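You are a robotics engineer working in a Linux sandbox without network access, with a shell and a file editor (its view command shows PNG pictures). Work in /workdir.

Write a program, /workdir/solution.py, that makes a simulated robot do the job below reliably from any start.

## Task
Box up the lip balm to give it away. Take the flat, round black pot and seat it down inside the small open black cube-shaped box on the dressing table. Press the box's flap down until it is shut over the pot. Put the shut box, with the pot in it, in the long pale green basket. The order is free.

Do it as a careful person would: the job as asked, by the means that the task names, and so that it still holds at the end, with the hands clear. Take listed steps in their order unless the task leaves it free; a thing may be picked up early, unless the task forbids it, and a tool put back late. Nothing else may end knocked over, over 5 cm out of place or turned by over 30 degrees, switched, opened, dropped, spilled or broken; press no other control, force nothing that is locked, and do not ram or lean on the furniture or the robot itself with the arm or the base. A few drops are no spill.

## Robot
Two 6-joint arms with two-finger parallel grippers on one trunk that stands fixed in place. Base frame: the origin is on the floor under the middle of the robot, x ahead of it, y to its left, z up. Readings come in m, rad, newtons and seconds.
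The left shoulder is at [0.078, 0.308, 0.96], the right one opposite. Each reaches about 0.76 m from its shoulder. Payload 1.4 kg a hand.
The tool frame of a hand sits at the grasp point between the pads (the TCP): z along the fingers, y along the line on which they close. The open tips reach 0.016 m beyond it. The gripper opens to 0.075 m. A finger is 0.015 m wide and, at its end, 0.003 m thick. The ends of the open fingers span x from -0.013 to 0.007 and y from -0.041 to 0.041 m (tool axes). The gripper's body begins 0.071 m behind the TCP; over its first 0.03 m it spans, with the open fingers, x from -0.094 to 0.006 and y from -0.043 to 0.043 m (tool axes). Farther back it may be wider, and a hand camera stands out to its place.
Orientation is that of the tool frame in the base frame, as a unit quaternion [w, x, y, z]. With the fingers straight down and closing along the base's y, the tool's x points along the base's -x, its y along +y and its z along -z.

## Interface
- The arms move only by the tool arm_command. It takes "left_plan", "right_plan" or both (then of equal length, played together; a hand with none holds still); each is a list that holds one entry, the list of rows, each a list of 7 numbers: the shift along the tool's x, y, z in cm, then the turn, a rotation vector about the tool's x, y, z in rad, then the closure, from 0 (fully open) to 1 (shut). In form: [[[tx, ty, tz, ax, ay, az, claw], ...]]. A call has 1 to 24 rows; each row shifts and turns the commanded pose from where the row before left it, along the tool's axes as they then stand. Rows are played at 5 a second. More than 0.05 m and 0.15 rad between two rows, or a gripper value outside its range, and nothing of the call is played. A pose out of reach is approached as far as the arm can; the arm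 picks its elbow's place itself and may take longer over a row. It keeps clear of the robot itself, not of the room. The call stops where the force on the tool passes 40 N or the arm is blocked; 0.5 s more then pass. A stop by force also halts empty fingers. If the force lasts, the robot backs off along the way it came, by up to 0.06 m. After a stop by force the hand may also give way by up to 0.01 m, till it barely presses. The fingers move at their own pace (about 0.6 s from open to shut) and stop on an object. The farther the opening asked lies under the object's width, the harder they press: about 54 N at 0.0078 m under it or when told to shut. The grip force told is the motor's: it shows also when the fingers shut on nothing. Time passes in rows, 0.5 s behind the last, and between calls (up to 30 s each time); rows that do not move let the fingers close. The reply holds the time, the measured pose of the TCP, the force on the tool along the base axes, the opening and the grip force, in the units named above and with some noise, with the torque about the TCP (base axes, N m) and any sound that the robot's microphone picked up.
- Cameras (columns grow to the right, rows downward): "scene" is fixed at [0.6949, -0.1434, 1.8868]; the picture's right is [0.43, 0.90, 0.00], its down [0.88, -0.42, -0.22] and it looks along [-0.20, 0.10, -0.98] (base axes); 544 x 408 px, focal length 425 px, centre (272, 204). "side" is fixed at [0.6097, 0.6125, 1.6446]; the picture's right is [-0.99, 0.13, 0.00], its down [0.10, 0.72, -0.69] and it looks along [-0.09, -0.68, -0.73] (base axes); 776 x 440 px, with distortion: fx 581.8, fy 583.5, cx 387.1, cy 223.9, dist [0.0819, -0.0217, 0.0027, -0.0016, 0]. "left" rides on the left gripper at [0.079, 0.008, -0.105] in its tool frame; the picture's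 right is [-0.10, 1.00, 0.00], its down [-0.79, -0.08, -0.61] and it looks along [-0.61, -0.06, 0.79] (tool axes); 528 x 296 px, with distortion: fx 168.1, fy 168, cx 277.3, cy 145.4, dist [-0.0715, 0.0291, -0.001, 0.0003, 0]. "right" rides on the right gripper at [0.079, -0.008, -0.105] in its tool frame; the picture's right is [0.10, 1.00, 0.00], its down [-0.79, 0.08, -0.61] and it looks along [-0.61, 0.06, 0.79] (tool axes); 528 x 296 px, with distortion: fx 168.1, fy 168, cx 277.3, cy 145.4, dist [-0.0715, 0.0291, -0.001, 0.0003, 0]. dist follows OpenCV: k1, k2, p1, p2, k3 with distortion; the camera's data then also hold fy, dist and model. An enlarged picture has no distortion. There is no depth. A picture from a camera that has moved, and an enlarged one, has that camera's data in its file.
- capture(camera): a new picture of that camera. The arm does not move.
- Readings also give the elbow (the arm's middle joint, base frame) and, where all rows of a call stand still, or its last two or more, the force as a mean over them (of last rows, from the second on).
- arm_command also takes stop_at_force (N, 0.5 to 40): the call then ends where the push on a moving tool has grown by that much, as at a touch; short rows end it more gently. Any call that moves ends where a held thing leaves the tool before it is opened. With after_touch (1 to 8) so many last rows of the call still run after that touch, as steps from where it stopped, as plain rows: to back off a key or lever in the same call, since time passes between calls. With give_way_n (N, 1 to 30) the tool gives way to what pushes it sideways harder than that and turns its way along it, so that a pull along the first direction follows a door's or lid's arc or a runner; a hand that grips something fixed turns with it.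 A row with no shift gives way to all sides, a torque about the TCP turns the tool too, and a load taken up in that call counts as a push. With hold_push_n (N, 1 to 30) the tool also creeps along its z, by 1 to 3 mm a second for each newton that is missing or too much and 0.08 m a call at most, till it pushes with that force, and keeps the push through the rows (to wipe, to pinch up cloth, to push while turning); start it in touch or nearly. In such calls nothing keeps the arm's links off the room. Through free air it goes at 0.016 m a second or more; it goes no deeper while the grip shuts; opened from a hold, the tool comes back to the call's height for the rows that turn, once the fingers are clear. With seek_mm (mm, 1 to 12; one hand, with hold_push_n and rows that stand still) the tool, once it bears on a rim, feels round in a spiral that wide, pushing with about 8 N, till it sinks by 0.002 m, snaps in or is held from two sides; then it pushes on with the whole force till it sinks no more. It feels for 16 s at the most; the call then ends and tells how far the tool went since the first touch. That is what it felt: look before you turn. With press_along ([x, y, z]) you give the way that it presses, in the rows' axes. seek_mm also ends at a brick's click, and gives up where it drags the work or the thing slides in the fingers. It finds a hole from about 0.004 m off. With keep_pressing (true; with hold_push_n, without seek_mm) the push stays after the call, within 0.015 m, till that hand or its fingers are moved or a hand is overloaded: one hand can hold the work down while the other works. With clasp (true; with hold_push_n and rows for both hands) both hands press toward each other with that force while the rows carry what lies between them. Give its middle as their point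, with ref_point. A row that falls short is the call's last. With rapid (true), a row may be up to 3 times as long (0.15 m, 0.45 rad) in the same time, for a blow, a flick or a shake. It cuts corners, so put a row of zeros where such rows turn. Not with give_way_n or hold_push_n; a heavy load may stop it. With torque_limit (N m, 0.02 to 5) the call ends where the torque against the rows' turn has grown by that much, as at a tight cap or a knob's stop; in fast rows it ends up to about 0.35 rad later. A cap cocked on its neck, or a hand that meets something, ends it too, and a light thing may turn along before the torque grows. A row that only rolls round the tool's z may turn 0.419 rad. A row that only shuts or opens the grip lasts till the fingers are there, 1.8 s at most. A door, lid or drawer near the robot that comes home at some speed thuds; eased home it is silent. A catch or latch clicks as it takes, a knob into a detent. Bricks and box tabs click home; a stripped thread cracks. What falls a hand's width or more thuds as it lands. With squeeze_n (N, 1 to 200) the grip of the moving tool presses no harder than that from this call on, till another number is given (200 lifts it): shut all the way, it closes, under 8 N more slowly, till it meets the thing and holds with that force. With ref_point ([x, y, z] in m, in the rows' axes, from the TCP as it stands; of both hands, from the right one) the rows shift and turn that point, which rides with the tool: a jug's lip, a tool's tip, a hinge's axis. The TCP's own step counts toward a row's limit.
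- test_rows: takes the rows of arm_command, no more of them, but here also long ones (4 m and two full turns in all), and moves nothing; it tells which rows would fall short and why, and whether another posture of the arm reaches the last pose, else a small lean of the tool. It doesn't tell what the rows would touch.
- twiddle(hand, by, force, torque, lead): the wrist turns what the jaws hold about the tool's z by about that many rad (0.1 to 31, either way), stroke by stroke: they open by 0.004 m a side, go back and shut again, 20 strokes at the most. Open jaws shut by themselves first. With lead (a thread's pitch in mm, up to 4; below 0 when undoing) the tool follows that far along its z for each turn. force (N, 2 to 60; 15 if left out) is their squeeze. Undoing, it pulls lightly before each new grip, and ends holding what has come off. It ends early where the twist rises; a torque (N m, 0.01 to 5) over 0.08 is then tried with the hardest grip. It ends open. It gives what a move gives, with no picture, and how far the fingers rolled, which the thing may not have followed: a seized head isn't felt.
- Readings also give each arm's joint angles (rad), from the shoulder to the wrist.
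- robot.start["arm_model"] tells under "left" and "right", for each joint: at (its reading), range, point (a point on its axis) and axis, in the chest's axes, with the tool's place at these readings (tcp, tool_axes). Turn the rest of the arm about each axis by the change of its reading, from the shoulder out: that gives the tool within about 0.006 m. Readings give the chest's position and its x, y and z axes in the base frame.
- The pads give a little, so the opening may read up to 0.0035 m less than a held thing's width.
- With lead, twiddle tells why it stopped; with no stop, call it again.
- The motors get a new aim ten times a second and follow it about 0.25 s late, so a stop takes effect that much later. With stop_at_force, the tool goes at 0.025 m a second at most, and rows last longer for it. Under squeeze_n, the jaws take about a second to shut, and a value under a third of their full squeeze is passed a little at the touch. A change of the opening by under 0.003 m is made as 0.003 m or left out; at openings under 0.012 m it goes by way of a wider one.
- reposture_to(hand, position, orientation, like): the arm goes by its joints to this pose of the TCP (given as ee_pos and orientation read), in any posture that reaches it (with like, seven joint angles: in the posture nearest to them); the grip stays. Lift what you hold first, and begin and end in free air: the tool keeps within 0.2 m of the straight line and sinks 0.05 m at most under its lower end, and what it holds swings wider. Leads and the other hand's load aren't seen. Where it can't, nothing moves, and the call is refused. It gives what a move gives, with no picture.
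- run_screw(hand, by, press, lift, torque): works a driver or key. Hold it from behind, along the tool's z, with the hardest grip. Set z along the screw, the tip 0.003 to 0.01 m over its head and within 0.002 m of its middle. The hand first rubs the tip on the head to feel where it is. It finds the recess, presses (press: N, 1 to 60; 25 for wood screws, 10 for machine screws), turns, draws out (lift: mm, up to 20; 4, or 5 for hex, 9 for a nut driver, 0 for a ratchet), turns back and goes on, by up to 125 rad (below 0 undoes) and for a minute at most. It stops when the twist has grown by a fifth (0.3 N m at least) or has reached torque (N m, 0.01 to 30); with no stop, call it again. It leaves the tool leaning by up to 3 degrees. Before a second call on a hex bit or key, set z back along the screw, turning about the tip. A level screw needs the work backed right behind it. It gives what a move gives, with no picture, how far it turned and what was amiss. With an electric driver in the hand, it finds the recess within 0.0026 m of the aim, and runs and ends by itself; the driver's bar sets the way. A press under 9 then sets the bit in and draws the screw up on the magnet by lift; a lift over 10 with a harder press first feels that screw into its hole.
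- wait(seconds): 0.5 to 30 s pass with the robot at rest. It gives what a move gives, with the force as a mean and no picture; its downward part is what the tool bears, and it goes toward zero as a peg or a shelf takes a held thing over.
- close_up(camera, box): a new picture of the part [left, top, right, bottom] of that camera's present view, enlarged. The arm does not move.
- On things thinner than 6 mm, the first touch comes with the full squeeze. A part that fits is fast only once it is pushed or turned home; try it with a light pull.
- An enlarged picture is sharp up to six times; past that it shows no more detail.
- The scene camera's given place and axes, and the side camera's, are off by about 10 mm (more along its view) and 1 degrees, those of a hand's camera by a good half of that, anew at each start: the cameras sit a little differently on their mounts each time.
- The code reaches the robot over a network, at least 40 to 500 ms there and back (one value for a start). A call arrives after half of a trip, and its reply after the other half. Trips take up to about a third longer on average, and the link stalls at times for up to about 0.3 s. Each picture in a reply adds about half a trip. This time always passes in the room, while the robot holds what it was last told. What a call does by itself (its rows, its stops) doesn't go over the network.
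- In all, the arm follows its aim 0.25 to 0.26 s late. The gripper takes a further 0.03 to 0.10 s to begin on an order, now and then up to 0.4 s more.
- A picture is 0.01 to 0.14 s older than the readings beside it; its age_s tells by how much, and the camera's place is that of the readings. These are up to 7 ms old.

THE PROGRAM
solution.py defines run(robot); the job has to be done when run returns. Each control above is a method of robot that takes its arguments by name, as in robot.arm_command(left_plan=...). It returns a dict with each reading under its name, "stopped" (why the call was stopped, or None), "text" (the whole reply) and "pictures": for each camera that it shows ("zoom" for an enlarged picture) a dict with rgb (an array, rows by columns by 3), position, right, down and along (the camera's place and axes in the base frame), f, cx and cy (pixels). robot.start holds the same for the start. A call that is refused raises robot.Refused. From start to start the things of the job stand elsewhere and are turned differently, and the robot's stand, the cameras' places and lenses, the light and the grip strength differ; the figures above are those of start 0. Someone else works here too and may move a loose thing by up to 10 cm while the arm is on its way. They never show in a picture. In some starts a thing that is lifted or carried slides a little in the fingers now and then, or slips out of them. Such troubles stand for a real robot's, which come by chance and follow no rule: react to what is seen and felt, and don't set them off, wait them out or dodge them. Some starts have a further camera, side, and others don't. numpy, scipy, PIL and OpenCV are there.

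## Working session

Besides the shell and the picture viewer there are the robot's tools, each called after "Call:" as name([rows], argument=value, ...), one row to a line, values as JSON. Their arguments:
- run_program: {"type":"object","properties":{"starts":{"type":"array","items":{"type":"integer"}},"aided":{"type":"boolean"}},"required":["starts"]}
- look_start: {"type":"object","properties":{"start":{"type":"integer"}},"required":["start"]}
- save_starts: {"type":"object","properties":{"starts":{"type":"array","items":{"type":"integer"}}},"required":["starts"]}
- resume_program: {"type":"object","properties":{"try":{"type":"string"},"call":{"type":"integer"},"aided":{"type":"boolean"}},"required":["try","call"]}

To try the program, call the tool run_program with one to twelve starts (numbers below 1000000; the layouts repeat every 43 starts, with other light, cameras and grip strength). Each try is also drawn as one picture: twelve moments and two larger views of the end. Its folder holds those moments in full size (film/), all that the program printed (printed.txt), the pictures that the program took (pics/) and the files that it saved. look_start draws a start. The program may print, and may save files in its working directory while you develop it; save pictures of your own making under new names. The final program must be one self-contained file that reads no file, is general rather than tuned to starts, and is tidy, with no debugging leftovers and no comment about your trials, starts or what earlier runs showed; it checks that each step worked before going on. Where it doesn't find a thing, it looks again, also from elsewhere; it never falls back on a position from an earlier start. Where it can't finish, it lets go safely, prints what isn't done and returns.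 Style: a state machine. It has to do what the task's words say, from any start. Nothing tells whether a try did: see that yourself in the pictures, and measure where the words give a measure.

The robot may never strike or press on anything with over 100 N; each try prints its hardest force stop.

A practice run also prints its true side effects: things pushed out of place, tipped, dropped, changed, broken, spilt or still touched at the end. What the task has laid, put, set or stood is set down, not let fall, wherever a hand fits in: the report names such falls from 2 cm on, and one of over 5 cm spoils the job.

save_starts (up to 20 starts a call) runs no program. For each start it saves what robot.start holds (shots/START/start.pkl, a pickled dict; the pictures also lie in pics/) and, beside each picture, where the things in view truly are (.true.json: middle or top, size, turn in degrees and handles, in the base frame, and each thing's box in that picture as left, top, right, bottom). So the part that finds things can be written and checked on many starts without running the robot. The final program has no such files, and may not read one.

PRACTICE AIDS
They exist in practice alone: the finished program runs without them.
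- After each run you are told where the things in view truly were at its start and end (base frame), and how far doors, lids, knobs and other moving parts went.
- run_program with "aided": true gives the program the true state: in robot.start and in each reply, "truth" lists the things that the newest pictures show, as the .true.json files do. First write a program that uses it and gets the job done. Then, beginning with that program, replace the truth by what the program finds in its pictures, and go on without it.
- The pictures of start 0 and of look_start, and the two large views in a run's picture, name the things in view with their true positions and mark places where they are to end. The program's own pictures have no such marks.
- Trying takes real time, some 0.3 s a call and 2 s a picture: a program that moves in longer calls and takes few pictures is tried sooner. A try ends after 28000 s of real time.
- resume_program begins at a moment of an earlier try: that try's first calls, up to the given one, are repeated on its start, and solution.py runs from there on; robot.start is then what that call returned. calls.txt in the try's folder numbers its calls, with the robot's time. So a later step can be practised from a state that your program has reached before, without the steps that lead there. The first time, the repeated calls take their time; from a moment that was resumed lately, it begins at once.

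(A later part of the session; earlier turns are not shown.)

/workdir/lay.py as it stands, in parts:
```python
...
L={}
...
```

```bash
cd /workdir; cat cal1.py; cat lay.py; cat m.py; python3 -c "
from lay import L
for k,v in L.items(): print(k,v)
"; cat start0/pics/000_scene.json; ls shots/0 shots/0/pics; cat shots/0/pics/*scene.true.json
```

```text
from fit0 import *
import glob
# stations: z, xfront, xback, yin, yout
F0=np.array([[.016,.0055,-.005,.0003,.0027],[.013,.0068,-.010,0,.0033],[-.012,.0068,-.026,0,.007],[-.038,.0068,-.046,.001,.0165]])
def fingers(F,w):
    out=[]
    for s in(-1,1):
        ring=[np.array([[x,s*(w/2+y),z] for x in(xf,xb) for y in(yi,yo)]) for z,xf,xb,yi,yo in F]
        out+=[np.vstack(ring[:3]),np.vstack(ring[2:])]
    return out
def keep(S,parts):
    # drop the cut at the root
    k=S[:,0].astype(int); return ~((k%2==1)&(S[:,1]>=4)&(S[:,2]>=4))
D=[]
for f in sorted(glob.glob('runs/008_*/log.pkl')):
    st,log,jl=pickle.load(open(f,'rb'))
    for h in BASE:
        L=[]
        for cam,tag,r,s in log:
            if cam!=h: continue
            v=View(r['pictures']['zoom']); p,R=pose(s,h); v.pos=R.T@(v.pos-p); v.R=R.T@v.R; L.append((v,s[h+'_grip_width']))
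        D.append((f,h,L))
T=lambda x:(Rot.from_rotvec(x[3:]).as_matrix(),x[:3])
X=np.zeros((len(D),6))
for i,(f,h,L) in enumerate(D):
    v,w=L[0]; best=None
    mx,t=coarse(v,fingers(F0,w),np.eye(3),np.zeros(3)); X[i,:3]=t
    print(f,h,v.pos,mx,t*1000)
DW=np.zeros(3); g=F0.copy(); sig=np.array([[1e-5,1e-3,.002,.001,.001],[.0005,1e-5,.002,1e-5,.0003],[.004,.0005,.004,.0005,.003],[1e-5,.001,.004,.002,.004]])
for rad in(14,10,6,4,2.5,2.5):
    S=[[observe(v,fingers(g,w+d),*T(x),rad)[0] for (v,w),d in zip(L,DW)] for (f,h,L),x in zip(D,X)]
    S=[[s[keep(s,0)] for s in l] for l in S]
    def fun(y):
        G=y[:20].reshape(4,5); Y=y[22:].reshape(-1,6); dw=[0,y[20],y[21]]
        o=[((G-F0)/sig).ravel()*3]
        for (f,h,L),x,l in zip(D,Y,S):
            R,t=T(x); c=L[0][0].pos
            o+=[resid(v,fingers(G,w+d),R,t,s)+.3 for (v,w),s,d in zip(L,l,dw)]+[3*x[3:]/.007,(R.T@(c-t)-c)/.004]
        return np.concatenate(o)
    r=least_squares(fun,np.r_[g.ravel(),DW[1:],X.ravel()],loss='soft_l1' if rad>5 else 'cauchy',f_scale=max(.5,rad/6),x_scale=np.r_[sig.ravel(),.001,.001,([.001]*3+[.01]*3)*len(D)],max_nfev=12)
    g=r.x[:20].reshape(4,5); X=r.x[22:].reshape(-1,6); DW[1:]=r.x[20:22]; print(DW); print(rad,np.median(np.abs(r.fun)))
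print((g*1000).round(1))
ims=[]
for (f,h,L),x,l in zip(D,X,S):
    R,t=T(x); c=L[0][0].pos; print(f,h,((R.T@(c-t)-c)*1000).round(1),np.degrees(x[3:]).round(2),(t*1000).round(1))
    for (v,w),s in zip(L,l): ims.append(draw(v,0,dict(S=s,r=resid(v,fingers(g,w),R,t,s)+.3)))
mont(ims[3:9]+ims[12:15],'v/a.png')
import pickle, json, numpy as np, glob, sys
L={}
for s in range(43):
    t=json.load(open(f'shots/{s}/pics/000_scene.true.json'))['things']
    T={x['name']:x for x in t}
    p=T['lip balm pot'];b=T['lip balm box'];g=T['give away basket']
    gc=np.array(g.get('top',g.get('centre')))[:2]
    L[s]=dict(pot=np.array(p['centre']),box=np.array(b['centre']),yaw=b['yaw'],bask=gc,byaw=g['yaw'],flap=T['lip balm box flap'])
if __name__=='__main__':
  for s,l in L.items():
    Lb=np.array([.06,.3]);Rb=np.array([.06,-.3])
    u=np.array([np.cos(np.radians(l['byaw'])),np.sin(np.radians(l['byaw']))])
    rs=[np.linalg.norm(l['bask']+u*t-Rb) for t in np.linspace(-.08,.08,17)]
    k=np.argmin(rs); pt=l['bask']+u*np.linspace(-.08,.08,17)[k]
    az=np.degrees(np.arctan2(*(pt-Rb)[::-1]))
    azb=np.degrees(np.arctan2(*(l['box'][:2]-Rb)[::-1]))
    print(s,'pot',l['pot'][:2],'rL %.2f rR %.2f'%(np.linalg.norm(l['pot'][:2]-Lb),np.linalg.norm(l['pot'][:2]-Rb)),'| box',l['box'][:2],'rL %.2f rR %.2f'%(np.linalg.norm(l['box'][:2]-Lb),np.linalg.norm(l['box'][:2]-Rb)),'hinge rel %4.0f'%((l['yaw']+90-azb+180)%360-180),'| bask',l['bask'],'r %.2f rel %4.0f'%(min(rs),(l['byaw']-az+90)%180-90), 'edge dist %.2f'%(l['box'][0]-l['pot'][0]+.12))
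import sys
from PIL import Image, ImageDraw
# m.py out ncols files...
out=sys.argv[1]; n=int(sys.argv[2]); fs=sys.argv[3:]
ims=[]
import os
g=float(os.environ.get('G',1)); sc=float(os.environ.get('S',1))
for f in fs:
    im=Image.open(f).convert('RGB')
    if g!=1: im=im.point(lambda v:int(255*(v/255)**g))
    if sc!=1: im=im.resize((int(im.width*sc),int(im.height*sc)),Image.LANCZOS)
    ImageDraw.Draw(im).text((3,3),'/'.join(f.split('/')[-3::2]),fill=(255,255,0)); ims.append(im)
w=max(i.width for i in ims);h=max(i.height for i in ims)
M=Image.new('RGB',(w*n,h*((len(ims)+n-1)//n)))
for i,im in enumerate(ims): M.paste(im,(w*(i%n),h*(i//n)))
M.save(out)
0 {'pot': array([0.63 , 0.15 , 0.764]), 'box': array([ 0.71, -0.12,  0.77]), 'yaw': -72.0, 'bask': array([ 0.629, -0.395]), 'byaw': 66.0, 'flap': {'name': 'lip balm box flap', 'centre': [0.735, -0.112, 0.813], 'handles': [[0.741, -0.11, 0.834]], 'moves': 'turns', 'axis': [-0.3, 0.95, 0.0], 'pivot': [0.73, -0.114, 0.792], 'now': 105.0, 'shut_open': [0.0, 170.0], 'box': [283, 309, 299, 325]}}
1 {'pot': array([0.68 , 0.15 , 0.764]), 'box': array([ 0.698, -0.189,  0.77 ]), 'yaw': -15.0, 'bask': array([ 0.671, -0.408]), 'byaw': 7.0, 'flap': {'name': 'lip balm box flap', 'centre': [0.705, -0.164, 0.813], 'handles': [[0.706, -0.158, 0.834]], 'moves': 'turns', 'axis': [-0.97, 0.25, 0.0], 'pivot': [0.703, -0.168, 0.792], 'now': 105.0, 'shut_open': [0.0, 170.0], 'box': [346, 154, 352, 178]}}
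2 {'pot': array([0.58 , 0.2  , 0.764]), 'box': array([ 0.671, -0.015,  0.77 ]), 'yaw': 89.0, 'bask': array([ 0.59 , -0.161]), 'byaw': 164.0, 'flap': {'name': 'lip balm box flap', 'centre': [0.645, -0.014, 0.813], 'handles': [[0.639, -0.014, 0.834]], 'moves': 'turns', 'axis': [-0.02, -1.0, 0.0], 'pivot': [0.65, -0.015, 0.792], 'now': 105.0, 'shut_open': [0.0, 170.0], 'box': [257, 156, 279, 168]}}
3 {'pot': array([0.63 , 0.2  , 0.764]), 'box': array([0.589, 0.   , 0.77 ]), 'yaw': -32.0, 'bask': array([ 0.636, -0.353]), 'byaw': -97.0, 'flap': {'name': 'lip balm box flap', 'centre': [0.603, 0.022, 0.813], 'handles': [[0.606, 0.027, 0.834]], 'moves': 'turns', 'axis': [-0.85, 0.53, 0.0], 'pivot': [0.6, 0.018, 0.792], 'now': 105.0, 'shut_open': [0.0, 170.0], 'box': [300, 214, 311, 227]}}
4 {'pot': array([0.63 , 0.25 , 0.764]), 'box': array([0.557, 0.004, 0.77 ]), 'yaw': -114.0, 'bask': array([ 0.714, -0.15 ]), 'byaw': 131.0, 'flap': {'name': 'lip balm box flap', 'centre': [0.581, -0.007, 0.813], 'handles': [[0.586, -0.009, 0.834]], 'moves': 'turns', 'axis': [0.41, 0.91, 0.0], 'pivot': [0.577, -0.005, 0.792], 'now': 105.0, 'shut_open': [0.0, 170.0]}}
5 {'pot': array([0.63 , 0.2  , 0.764]), 'box': array([ 0.69 , -0.082,  0.77 ]), 'yaw': -6.0, 'bask': array([ 0.642, -0.265]), 'byaw': 12.0, 'flap': {'name': 'lip balm box flap', 'centre': [0.693, -0.056, 0.813], 'handles': [[0.693, -0.05, 0.834]], 'moves': 'turns', 'axis': [-0.99, 0.1, 0.0], 'pivot': [0.692, -0.061, 0.792], 'now': 105.0, 'shut_open': [0.0, 170.0], 'box': [237, 307, 243, 330]}}
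6 {'pot': array([0.68 , 0.25 , 0.764]), 'box': array([0.591, 0.067, 0.77 ]), 'yaw': 95.0, 'bask': array([ 0.773, -0.202]), 'byaw': 173.0, 'flap': {'name': 'lip balm box flap', 'centre': [0.565, 0.064, 0.813], 'handles': [[0.559, 0.064, 0.834]], 'moves': 'turns', 'axis': [0.09, -1.0, 0.0], 'pivot': [0.57, 0.065, 0.792], 'now': 105.0, 'shut_open': [0.0, 170.0]}}
7 {'pot': array([0.63 , 0.25 , 0.764]), 'box': array([ 0.577, -0.031,  0.77 ]), 'yaw': 159.0, 'bask': array([ 0.676, -0.291]), 'byaw': -162.0, 'flap': {'name': 'lip balm box flap', 'centre': [0.568, -0.056, 0.813], 'handles': [[0.566, -0.061, 0.834]], 'moves': 'turns', 'axis': [0.94, -0.35, 0.0], 'pivot': [0.569, -0.051, 0.792], 'now': 105.0, 'shut_open': [0.0, 170.0], 'box': [233, 227, 243, 249]}}
8 {'pot': array([0.63 , 0.25 , 0.764]), 'box': array([ 0.648, -0.042,  0.77 ]), 'yaw': 31.0, 'bask': array([ 0.589, -0.322]), 'byaw': 85.0, 'flap': {'name': 'lip balm box flap', 'centre': [0.634, -0.02, 0.813], 'handles': [[0.631, -0.015, 0.834]], 'moves': 'turns', 'axis': [-0.86, -0.51, 0.0], 'pivot': [0.637, -0.024, 0.792], 'now': 105.0, 'shut_open': [0.0, 170.0]}}
9 {'pot': array([0.63 , 0.2  , 0.764]), 'box': array([ 0.666, -0.059,  0.77 ]), 'yaw': -98.0, 'bask': array([ 0.665, -0.327]), 'byaw': 148.0, 'flap': {'name': 'lip balm box flap', 'centre': [0.692, -0.063, 0.813], 'handles': [[0.698, -0.063, 0.834]], 'moves': 'turns', 'axis': [0.13, 0.99, 0.0], 'pivot': [0.687, -0.062, 0.792], 'now': 105.0, 'shut_open': [0.0, 170.0], 'box': [371, 142, 391, 163]}}
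10 {'pot': array([0.58 , 0.2  , 0.764]), 'box': array([ 0.605, -0.037,  0.77 ]), 'yaw': 86.0, 'bask': array([ 0.658, -0.215]), 'byaw': 155.0, 'flap': {'name': 'lip balm box flap', 'centre': [0.579, -0.035, 0.813], 'handles': [[0.573, -0.035, 0.834]], 'moves': 'turns', 'axis': [-0.07, -1.0, 0.0], 'pivot': [0.584, -0.036, 0.792], 'now': 105.0, 'shut_open': [0.0, 170.0], 'box': [238, 249, 260, 261]}}
11 {'pot': array([0.63 , 0.2  , 0.764]), 'box': array([0.541, 0.032, 0.77 ]), 'yaw': 22.0, 'bask': array([ 0.732, -0.147]), 'byaw': -166.0, 'flap': {'name': 'lip balm box flap', 'centre': [0.531, 0.056, 0.813], 'handles': [[0.529, 0.062, 0.834]], 'moves': 'turns', 'axis': [-0.93, -0.37, 0.0], 'pivot': [0.533, 0.052, 0.792], 'now': 105.0, 'shut_open': [0.0, 170.0], 'box': [302, 239, 316, 262]}}
12 {'pot': array([0.58 , 0.2  , 0.764]), 'box': array([ 0.524, -0.109,  0.77 ]), 'yaw': -140.0, 'bask': array([ 0.648, -0.121]), 'byaw': 74.0, 'flap': {'name': 'lip balm box flap', 'centre': [0.541, -0.129, 0.813], 'handles': [[0.545, -0.134, 0.834]], 'moves': 'turns', 'axis': [0.77, 0.64, 0.0], 'pivot': [0.538, -0.126, 0.792], 'now': 105.0, 'shut_open': [0.0, 170.0], 'box': [303, 323, 323, 345]}}
13 {'pot': array([0.63 , 0.2  , 0.764]), 'box': array([0.554, 0.003, 0.77 ]), 'yaw': -51.0, 'bask': array([ 0.573, -0.212]), 'byaw': 94.0, 'flap': {'name': 'lip balm box flap', 'centre': [0.574, 0.02, 0.813], 'handles': [[0.579, 0.023, 0.834]], 'moves': 'turns', 'axis': [-0.63, 0.77, 0.0], 'pivot': [0.571, 0.017, 0.792], 'now': 105.0, 'shut_open': [0.0, 170.0], 'box': [230, 188, 252, 206]}}
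14 {'pot': array([0.63 , 0.25 , 0.764]), 'box': array([0.625, 0.05 , 0.77 ]), 'yaw': -45.0, 'bask': array([ 0.684, -0.161]), 'byaw': -173.0, 'flap': {'name': 'lip balm box flap', 'centre': [0.644, 0.069, 0.813], 'handles': [[0.648, 0.073, 0.834]], 'moves': 'turns', 'axis': [-0.71, 0.7, 0.0], 'pivot': [0.64, 0.065, 0.792], 'now': 105.0, 'shut_open': [0.0, 170.0], 'box': [232, 154, 251, 181]}}
15 {'pot': array([0.58 , 0.2  , 0.764]), 'box': array([ 0.627, -0.034,  0.77 ]), 'yaw': 75.0, 'bask': array([ 0.555, -0.277]), 'byaw': -37.0, 'flap': {'name': 'lip balm box flap', 'centre': [0.602, -0.027, 0.813], 'handles': [[0.596, -0.026, 0.834]], 'moves': 'turns', 'axis': [-0.26, -0.96, 0.0], 'pivot': [0.606, -0.028, 0.792], 'now': 105.0, 'shut_open': [0.0, 170.0], 'box': [238, 295, 260, 301]}}
16 {'pot': array([0.63 , 0.2  , 0.764]), 'box': array([ 0.564, -0.079,  0.77 ]), 'yaw': 60.0, 'bask': array([ 0.716, -0.226]), 'byaw': -111.0, 'flap': {'name': 'lip balm box flap', 'centre': [0.541, -0.066, 0.813], 'handles': [[0.536, -0.063, 0.834]], 'moves': 'turns', 'axis': [-0.5, -0.86, 0.0], 'pivot': [0.545, -0.068, 0.792], 'now': 105.0, 'shut_open': [0.0, 170.0]}}
17 {'pot': array([0.58 , 0.2  , 0.764]), 'box': array([ 0.493, -0.085,  0.77 ]), 'yaw': -74.0, 'bask': array([ 0.676, -0.145]), 'byaw': 43.0, 'flap': {'name': 'lip balm box flap', 'centre': [0.518, -0.078, 0.813], 'handles': [[0.524, -0.076, 0.834]], 'moves': 'turns', 'axis': [-0.27, 0.96, 0.0], 'pivot': [0.514, -0.079, 0.792], 'now': 105.0, 'shut_open': [0.0, 170.0], 'box': [381, 187, 406, 206]}}
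18 {'pot': array([0.68 , 0.2  , 0.764]), 'box': array([ 0.763, -0.089,  0.77 ]), 'yaw': -72.0, 'bask': array([ 0.738, -0.276]), 'byaw': -151.0, 'flap': {'name': 'lip balm box flap', 'centre': [0.788, -0.081, 0.813], 'handles': [[0.794, -0.079, 0.834]], 'moves': 'turns', 'axis': [-0.31, 0.95, 0.0], 'pivot': [0.783, -0.082, 0.792], 'now': 105.0, 'shut_open': [0.0, 170.0], 'box': [366, 126, 387, 141]}}
19 {'pot': array([0.58 , 0.2  , 0.764]), 'box': array([0.675, 0.012, 0.77 ]), 'yaw': 27.0, 'bask': array([ 0.597, -0.207]), 'byaw': -155.0, 'flap': {'name': 'lip balm box flap', 'centre': [0.663, 0.035, 0.813], 'handles': [[0.661, 0.041, 0.834]], 'moves': 'turns', 'axis': [-0.89, -0.45, 0.0], 'pivot': [0.665, 0.031, 0.792], 'now': 105.0, 'shut_open': [0.0, 170.0], 'box': [210, 293, 222, 317]}}
20 {'pot': array([0.58 , 0.25 , 0.764]), 'box': array([0.666, 0.024, 0.77 ]), 'yaw': -153.0, 'bask': array([ 0.673, -0.106]), 'byaw': 178.0, 'flap': {'name': 'lip balm box flap', 'centre': [0.678, 0.0, 0.813], 'handles': [[0.68, -0.005, 0.834]], 'moves': 'turns', 'axis': [0.89, 0.45, 0.0], 'pivot': [0.676, 0.005, 0.792], 'now': 105.0, 'shut_open': [0.0, 170.0], 'box': [158, 170, 182, 188]}}
21 {'pot': array([0.68 , 0.2  , 0.764]), 'box': array([ 0.637, -0.116,  0.77 ]), 'yaw': 108.0, 'bask': array([ 0.798, -0.186]), 'byaw': 94.0, 'flap': {'name': 'lip balm box flap', 'centre': [0.612, -0.124, 0.813], 'handles': [[0.606, -0.126, 0.834]], 'moves': 'turns', 'axis': [0.31, -0.95, 0.0], 'pivot': [0.617, -0.123, 0.792], 'now': 105.0, 'shut_open': [0.0, 170.0]}}
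22 {'pot': array([0.68 , 0.15 , 0.764]), 'box': array([ 0.642, -0.063,  0.77 ]), 'yaw': 117.0, 'bask': array([ 0.649, -0.355]), 'byaw': 92.0, 'flap': {'name': 'lip balm box flap', 'centre': [0.619, -0.075, 0.813], 'handles': [[0.613, -0.078, 0.834]], 'moves': 'turns', 'axis': [0.46, -0.89, 0.0], 'pivot': [0.623, -0.073, 0.792], 'now': 105.0, 'shut_open': [0.0, 170.0]}}
23 {'pot': array([0.68 , 0.2  , 0.764]), 'box': array([ 0.646, -0.113,  0.77 ]), 'yaw': 60.0, 'bask': array([ 0.82, -0.22]), 'byaw': 135.0, 'flap': {'name': 'lip balm box flap', 'centre': [0.623, -0.1, 0.813], 'handles': [[0.618, -0.097, 0.834]], 'moves': 'turns', 'axis': [-0.5, -0.87, 0.0], 'pivot': [0.627, -0.102, 0.792], 'now': 105.0, 'shut_open': [0.0, 170.0], 'box': [287, 198, 309, 204]}}
24 {'pot': array([0.68 , 0.15 , 0.764]), 'box': array([ 0.66 , -0.064,  0.77 ]), 'yaw': -155.0, 'bask': array([ 0.758, -0.336]), 'byaw': 41.0, 'flap': {'name': 'lip balm box flap', 'centre': [0.671, -0.088, 0.813], 'handles': [[0.674, -0.093, 0.834]], 'moves': 'turns', 'axis': [0.9, 0.43, 0.0], 'pivot': [0.669, -0.084, 0.792], 'now': 105.0, 'shut_open': [0.0, 170.0], 'box': [266, 251, 280, 263]}}
25 {'pot': array([0.68 , 0.15 , 0.764]), 'box': array([ 0.623, -0.072,  0.77 ]), 'yaw': -76.0, 'bask': array([ 0.739, -0.401]), 'byaw': -42.0, 'flap': {'name': 'lip balm box flap', 'centre': [0.649, -0.066, 0.813], 'handles': [[0.654, -0.064, 0.834]], 'moves': 'turns', 'axis': [-0.25, 0.97, 0.0], 'pivot': [0.644, -0.067, 0.792], 'now': 105.0, 'shut_open': [0.0, 170.0], 'box': [324, 192, 340, 211]}}
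26 {'pot': array([0.58 , 0.25 , 0.764]), 'box': array([0.548, 0.002, 0.77 ]), 'yaw': -163.0, 'bask': array([ 0.677, -0.222]), 'byaw': -56.0, 'flap': {'name': 'lip balm box flap', 'centre': [0.556, -0.023, 0.813], 'handles': [[0.557, -0.029, 0.834]], 'moves': 'turns', 'axis': [0.96, 0.29, 0.0], 'pivot': [0.554, -0.019, 0.792], 'now': 105.0, 'shut_open': [0.0, 170.0], 'box': [286, 228, 301, 239]}}
27 {'pot': array([0.68 , 0.2  , 0.764]), 'box': array([ 0.705, -0.043,  0.77 ]), 'yaw': 113.0, 'bask': array([ 0.659, -0.271]), 'byaw': 179.0, 'flap': {'name': 'lip balm box flap', 'centre': [0.681, -0.053, 0.813], 'handles': [[0.675, -0.056, 0.834]], 'moves': 'turns', 'axis': [0.39, -0.92, 0.0], 'pivot': [0.685, -0.052, 0.792], 'now': 105.0, 'shut_open': [0.0, 170.0], 'box': [204, 200, 208, 225]}}
28 {'pot': array([0.58 , 0.25 , 0.764]), 'box': array([ 0.69 , -0.042,  0.77 ]), 'yaw': -24.0, 'bask': array([ 0.59 , -0.206]), 'byaw': -1.0, 'flap': {'name': 'lip balm box flap', 'centre': [0.701, -0.018, 0.813], 'handles': [[0.703, -0.013, 0.834]], 'moves': 'turns', 'axis': [-0.92, 0.4, 0.0], 'pivot': [0.699, -0.022, 0.792], 'now': 105.0, 'shut_open': [0.0, 170.0]}}
29 {'pot': array([0.58 , 0.2  , 0.764]), 'box': array([ 0.643, -0.083,  0.77 ]), 'yaw': -19.0, 'bask': array([ 0.62 , -0.303]), 'byaw': -42.0, 'flap': {'name': 'lip balm box flap', 'centre': [0.651, -0.058, 0.813], 'handles': [[0.653, -0.053, 0.834]], 'moves': 'turns', 'axis': [-0.95, 0.32, 0.0], 'pivot': [0.65, -0.063, 0.792], 'now': 105.0, 'shut_open': [0.0, 170.0]}}
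30 {'pot': array([0.58 , 0.2  , 0.764]), 'box': array([ 0.578, -0.008,  0.77 ]), 'yaw': 95.0, 'bask': array([ 0.584, -0.176]), 'byaw': 97.0, 'flap': {'name': 'lip balm box flap', 'centre': [0.552, -0.01, 0.813], 'handles': [[0.546, -0.011, 0.834]], 'moves': 'turns', 'axis': [0.09, -1.0, 0.0], 'pivot': [0.557, -0.01, 0.792], 'now': 105.0, 'shut_open': [0.0, 170.0]}}
31 {'pot': array([0.63 , 0.2  , 0.764]), 'box': array([0.6  , 0.003, 0.77 ]), 'yaw': 38.0, 'bask': array([ 0.736, -0.198]), 'byaw': -39.0, 'flap': {'name': 'lip balm box flap', 'centre': [0.584, 0.023, 0.813], 'handles': [[0.58, 0.028, 0.834]], 'moves': 'turns', 'axis': [-0.78, -0.62, 0.0], 'pivot': [0.587, 0.02, 0.792], 'now': 105.0, 'shut_open': [0.0, 170.0], 'box': [277, 213, 285, 242]}}
32 {'pot': array([0.58 , 0.2  , 0.764]), 'box': array([ 0.55, -0.12,  0.77]), 'yaw': 93.0, 'bask': array([ 0.681, -0.258]), 'byaw': 14.0, 'flap': {'name': 'lip balm box flap', 'centre': [0.524, -0.122, 0.813], 'handles': [[0.518, -0.122, 0.834]], 'moves': 'turns', 'axis': [0.05, -1.0, 0.0], 'pivot': [0.529, -0.121, 0.792], 'now': 105.0, 'shut_open': [0.0, 170.0]}}
33 {'pot': array([0.63 , 0.2  , 0.764]), 'box': array([0.69 , 0.005, 0.77 ]), 'yaw': 170.0, 'bask': array([ 0.748, -0.278]), 'byaw': 158.0, 'flap': {'name': 'lip balm box flap', 'centre': [0.686, -0.021, 0.813], 'handles': [[0.685, -0.027, 0.834]], 'moves': 'turns', 'axis': [0.99, -0.17, 0.0], 'pivot': [0.686, -0.016, 0.792], 'now': 105.0, 'shut_open': [0.0, 170.0], 'box': [195, 235, 219, 246]}}
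34 {'pot': array([0.58 , 0.15 , 0.764]), 'box': array([ 0.663, -0.158,  0.77 ]), 'yaw': 133.0, 'bask': array([ 0.583, -0.34 ]), 'byaw': -65.0, 'flap': {'name': 'lip balm box flap', 'centre': [0.644, -0.176, 0.813], 'handles': [[0.64, -0.18, 0.834]], 'moves': 'turns', 'axis': [0.69, -0.73, 0.0], 'pivot': [0.647, -0.173, 0.792], 'now': 105.0, 'shut_open': [0.0, 170.0], 'box': [360, 269, 378, 284]}}
35 {'pot': array([0.58 , 0.25 , 0.764]), 'box': array([0.572, 0.075, 0.77 ]), 'yaw': -123.0, 'bask': array([ 0.597, -0.119]), 'byaw': -156.0, 'flap': {'name': 'lip balm box flap', 'centre': [0.594, 0.061, 0.813], 'handles': [[0.599, 0.057, 0.834]], 'moves': 'turns', 'axis': [0.55, 0.84, 0.0], 'pivot': [0.59, 0.063, 0.792], 'now': 105.0, 'shut_open': [0.0, 170.0], 'box': [266, 275, 283, 281]}}
36 {'pot': array([0.58 , 0.25 , 0.764]), 'box': array([ 0.542, -0.01 ,  0.77 ]), 'yaw': 84.0, 'bask': array([ 0.702, -0.191]), 'byaw': -3.0, 'flap': {'name': 'lip balm box flap', 'centre': [0.516, -0.007, 0.813], 'handles': [[0.51, -0.007, 0.834]], 'moves': 'turns', 'axis': [-0.1, -0.99, 0.0], 'pivot': [0.521, -0.008, 0.792], 'now': 105.0, 'shut_open': [0.0, 170.0], 'box': [251, 221, 265, 246]}}
37 {'pot': array([0.63 , 0.15 , 0.764]), 'box': array([ 0.528, -0.143,  0.77 ]), 'yaw': -144.0, 'bask': array([ 0.719, -0.315]), 'byaw': -160.0, 'flap': {'name': 'lip balm box flap', 'centre': [0.543, -0.164, 0.813], 'handles': [[0.547, -0.169, 0.834]], 'moves': 'turns', 'axis': [0.81, 0.59, 0.0], 'pivot': [0.541, -0.161, 0.792], 'now': 105.0, 'shut_open': [0.0, 170.0], 'box': [256, 264, 269, 269]}}
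38 {'pot': array([0.63 , 0.15 , 0.764]), 'box': array([ 0.549, -0.182,  0.77 ]), 'yaw': 118.0, 'bask': array([ 0.755, -0.34 ]), 'byaw': 44.0, 'flap': {'name': 'lip balm box flap', 'centre': [0.526, -0.194, 0.813], 'handles': [[0.521, -0.197, 0.834]], 'moves': 'turns', 'axis': [0.47, -0.88, 0.0], 'pivot': [0.53, -0.192, 0.792], 'now': 105.0, 'shut_open': [0.0, 170.0], 'box': [260, 168, 273, 193]}}
39 {'pot': array([0.58 , 0.15 , 0.764]), 'box': array([ 0.678, -0.05 ,  0.77 ]), 'yaw': 64.0, 'bask': array([ 0.695, -0.324]), 'byaw': -46.0, 'flap': {'name': 'lip balm box flap', 'centre': [0.654, -0.039, 0.813], 'handles': [[0.649, -0.036, 0.834]], 'moves': 'turns', 'axis': [-0.43, -0.9, 0.0], 'pivot': [0.659, -0.041, 0.792], 'now': 105.0, 'shut_open': [0.0, 170.0], 'box': [319, 172, 328, 198]}}
40 {'pot': array([0.63 , 0.15 , 0.764]), 'box': array([ 0.582, -0.12 ,  0.77 ]), 'yaw': 39.0, 'bask': array([ 0.731, -0.191]), 'byaw': -94.0, 'flap': {'name': 'lip balm box flap', 'centre': [0.565, -0.1, 0.813], 'handles': [[0.562, -0.095, 0.834]], 'moves': 'turns', 'axis': [-0.78, -0.63, 0.0], 'pivot': [0.568, -0.103, 0.792], 'now': 105.0, 'shut_open': [0.0, 170.0]}}
41 {'pot': array([0.63 , 0.25 , 0.764]), 'box': array([0.609, 0.004, 0.77 ]), 'yaw': 128.0, 'bask': array([ 0.643, -0.275]), 'byaw': 120.0, 'flap': {'name': 'lip balm box flap', 'centre': [0.588, -0.012, 0.813], 'handles': [[0.584, -0.016, 0.834]], 'moves': 'turns', 'axis': [0.61, -0.79, 0.0], 'pivot': [0.592, -0.009, 0.792], 'now': 105.0, 'shut_open': [0.0, 170.0], 'box': [213, 247, 236, 257]}}
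42 {'pot': array([0.63 , 0.25 , 0.764]), 'box': array([ 0.708, -0.015,  0.77 ]), 'yaw': -91.0, 'bask': array([ 0.648, -0.302]), 'byaw': -71.0, 'flap': {'name': 'lip balm box flap', 'centre': [0.734, -0.016, 0.813], 'handles': [[0.74, -0.016, 0.834]], 'moves': 'turns', 'axis': [0.01, 1.0, 0.0], 'pivot': [0.729, -0.015, 0.792], 'now': 105.0, 'shut_open': [0.0, 170.0], 'box': [398, 174, 416, 197]}}
{"position": [0.6949, -0.1434, 1.8868], "right": [0.435, 0.9004, 0.0], "down": [0.8782, -0.4242, -0.2209], "along": [-0.1989, 0.0961, -0.9753], "f": 424.9, "cx": 272.0, "cy": 204.0, "age_s": 0.038}shots/0:
pics
start.pkl

shots/0/pics:
000_left.json
000_left.png
000_left.true.json
000_right.json
000_right.png
000_right.true.json
000_scene.json
000_scene.png
000_scene.true.json
000_side.json
000_side.png
000_side.true.json
{"time_s": 0.0, "things": [{"name": "lip balm pot", "centre": [0.63, 0.15, 0.764], "size": [0.037, 0.037, 0.023], "yaw": -90.0, "tilt": 0, "foot_top_z": [0.752, 0.775]}, {"name": "lip balm box", "centre": [0.71, -0.12, 0.77], "size": [0.043, 0.043, 0.04], "yaw": -72.0, "tilt": 0, "foot_top_z": [0.75, 0.79], "box": [271, 296, 295, 321]}, {"name": "lip balm box flap", "centre": [0.735, -0.112, 0.813], "handles": [[0.741, -0.11, 0.834]], "moves": "turns", "axis": [-0.3, 0.95, 0.0], "pivot": [0.73, -0.114, 0.792], "now": 105.0, "shut_open": [0.0, 170.0], "box": [283, 309, 299, 325]}, {"name": "give away basket", "top": [0.629, -0.395, 0.752], "size": [0.233, 0.061], "yaw": 66.0}, {"name": "slim liquid lipstick wand cap", "centre": [0.26, 0.744, 0.652], "size": [0.014, 0.014, 0.1], "yaw": -9.0, "tilt": 8, "foot_top_z": [0.601, 0.703]}, {"name": "slim liquid lipstick wand cap", "centre": [0.242, 0.746, 0.651], "size": [0.014, 0.014, 0.1], "yaw": 17.0, "tilt": 15, "foot_top_z":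 [0.601, 0.702]}]}
```

View /workdir/start0/pics/000_scene.png

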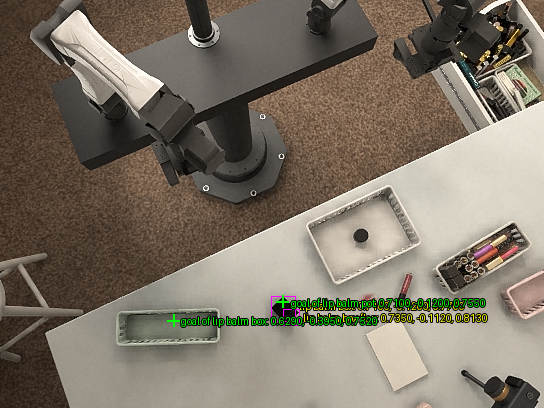

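```bash
cd /workdir; ls runs runs/006_start4/pics | head -80; ls v; ls src pics | head; cat solution.py | tail -40
```

```text
runs:
004_start3
005_start3
006_start13
006_start4
007_start0
007_start1
007_start18
007_start28
007_start8
007_start9
008_start0
008_start1
008_start18
008_start8
008_start9

runs/006_start4/pics:
000_left.json
000_left.png
000_right.json
000_right.png
000_scene.json
000_scene.png
000_side.json
000_side.png
001_zoom.json
001_zoom.png
002_zoom.json
002_zoom.png
003_zoom.json
003_zoom.png
004_zoom.json
004_zoom.png
005_zoom.json
005_zoom.png
006_zoom.json
006_zoom.png
010_zoom.json
010_zoom.png
011_left.json
011_left.png
013_zoom.json
013_zoom.png
016_zoom.json
016_zoom.png
018_zoom.json
018_zoom.png
019_left.json
019_left.png
022_zoom.json
022_zoom.png
024_zoom.json
024_zoom.png
028_zoom.json
028_zoom.png
030_zoom.json
030_zoom.png
034_zoom.json
034_zoom.png
036_zoom.json
036_zoom.png
039_zoom.json
039_zoom.png
071_zoom.json
071_zoom.png
074_zoom.json
074_zoom.png
080_zoom.json
080_zoom.png
084_zoom.json
084_zoom.png
085_right.json
085_right.png
088_zoom.json
088_zoom.png
090_zoom.json
090_zoom.png
093_zoom.json
093_zoom.png
006_start13.png
006_start4.png
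a.png
b.png
c.png
pics:

src:
        q=ik(h,np.array(p,float),R); assert q is not None and (q>LO).all() and (q<HI).all(),(p,q)
        s.goq(h,q,step,**k)
    def line(s,h,p,R=None,step=.02,**k):
        p0,R0=s.c[h]; R=R0 if R is None else R; p=np.array(p,float); rv=Rot.from_matrix(R0.T@R).as_rotvec()
        n=int(max(1,np.ceil(np.linalg.norm(p-p0)/step),np.ceil(np.linalg.norm(rv)/.12)))
        s.path(h,[(p0+(p-p0)*(i+1)/n,R0@Rot.from_rotvec(rv*(i+1)/n).as_matrix()) for i in range(n)],**k)
    def settle(s,h,p,R,tol=.0015,n=8):
        for i in range(n):
            p1,R1=pose(s.r,h); e=p-p1
            if np.linalg.norm(e)<tol: break
            s.line(h,s.c[h][0]+e*(1 if i else .8))
        print('settle',i,(pose(s.r,h)[0]-p)*1000)
    def grip(s,h,c,n=4,**k):
        s.claw[h]=c; s.path(h,[s.c[h]]*n,**k); print('grip',h,c,'w',s.r[h+'_grip_width'],'f',s.r[h+'_finger_force'])
    def zoom(s,cam,X,size,tag=''):
        p=dict(s.robot.start['pictures'][cam])
        if cam in BASE:
            t,R=pose(s.r,cam); p['position']=t+R@s.mount[cam][0]; p['right'],p['down'],p['along']=(R@s.mount[cam][1]).T
        u,v=proj(p,X); hh=size*p['f']/((np.array(X)-p['position'])@p['along'])/2
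        H,W=p['rgb'].shape[:2]; hh=min(hh,H/2); hw=hh*W/H; u=np.clip(u,hw,W-hw); v=np.clip(v,hh,H-hh)
        r=s.robot.close_up(camera=cam,box=[int(u-hw),int(v-hh),int(u+hw),int(v+hh)]); s.log.append((cam,tag,r,s.r)); return r
    def cap(s,cam,tag=''):
        r=s.robot.capture(camera=cam); s.log.append((cam,tag,r,s.r)); return r
    def cu(s,cam,box,tag=''):
        r=s.robot.close_up(camera=cam,box=box); s.log.append((cam,tag,r,s.r)); return r
    def save(s): pickle.dump((s.robot.start,s.log,s.jl),open('log.pkl','wb'))
def truth(r): return {t['name']:t for t in r['truth']}
def ok(h,p,R):
    q=ik(h,np.array(p,float),R); return q is not None and (q>LO+.05).all() and (q<HI-.05).all() and q[2]>.5
def run(robot):
    b=B(robot); T=truth(robot.start)
    for h in('left','right'):
        home=ik(h,*b.c[h])
        X=np.array([.53,0.0,.93]); az=np.degrees(np.arctan2(*(X-BASE[h])[1::-1]))
        b.go(h,X+[-.04,0,.02],toolR(az,45)); b.go(h,X-[0,0,.04],toolR(az,33))
        for c in(0,.5,1):
            b.grip(h,c); b.cu(h,[150,90,400,230],'fing')
        b.grip(h,0)
        b.go(h,X+[-.04,0,.02],toolR(az,45)); b.goq(h,home)
    b.save()
```

```bash
cd /workdir; P=runs/006_start4/pics; G=.7 S=.9 python3 m.py v/a.png 3 $P/011_left.png $P/013_zoom.png $P/019_left.png $P/022_zoom.png $P/024_zoom.png $P/030_zoom.png $P/036_zoom.png $P/084_zoom.png $P/085_right.png $P/090_zoom.png $P/002_zoom.png $P/004_zoom.png
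```

```text
(no output)
```

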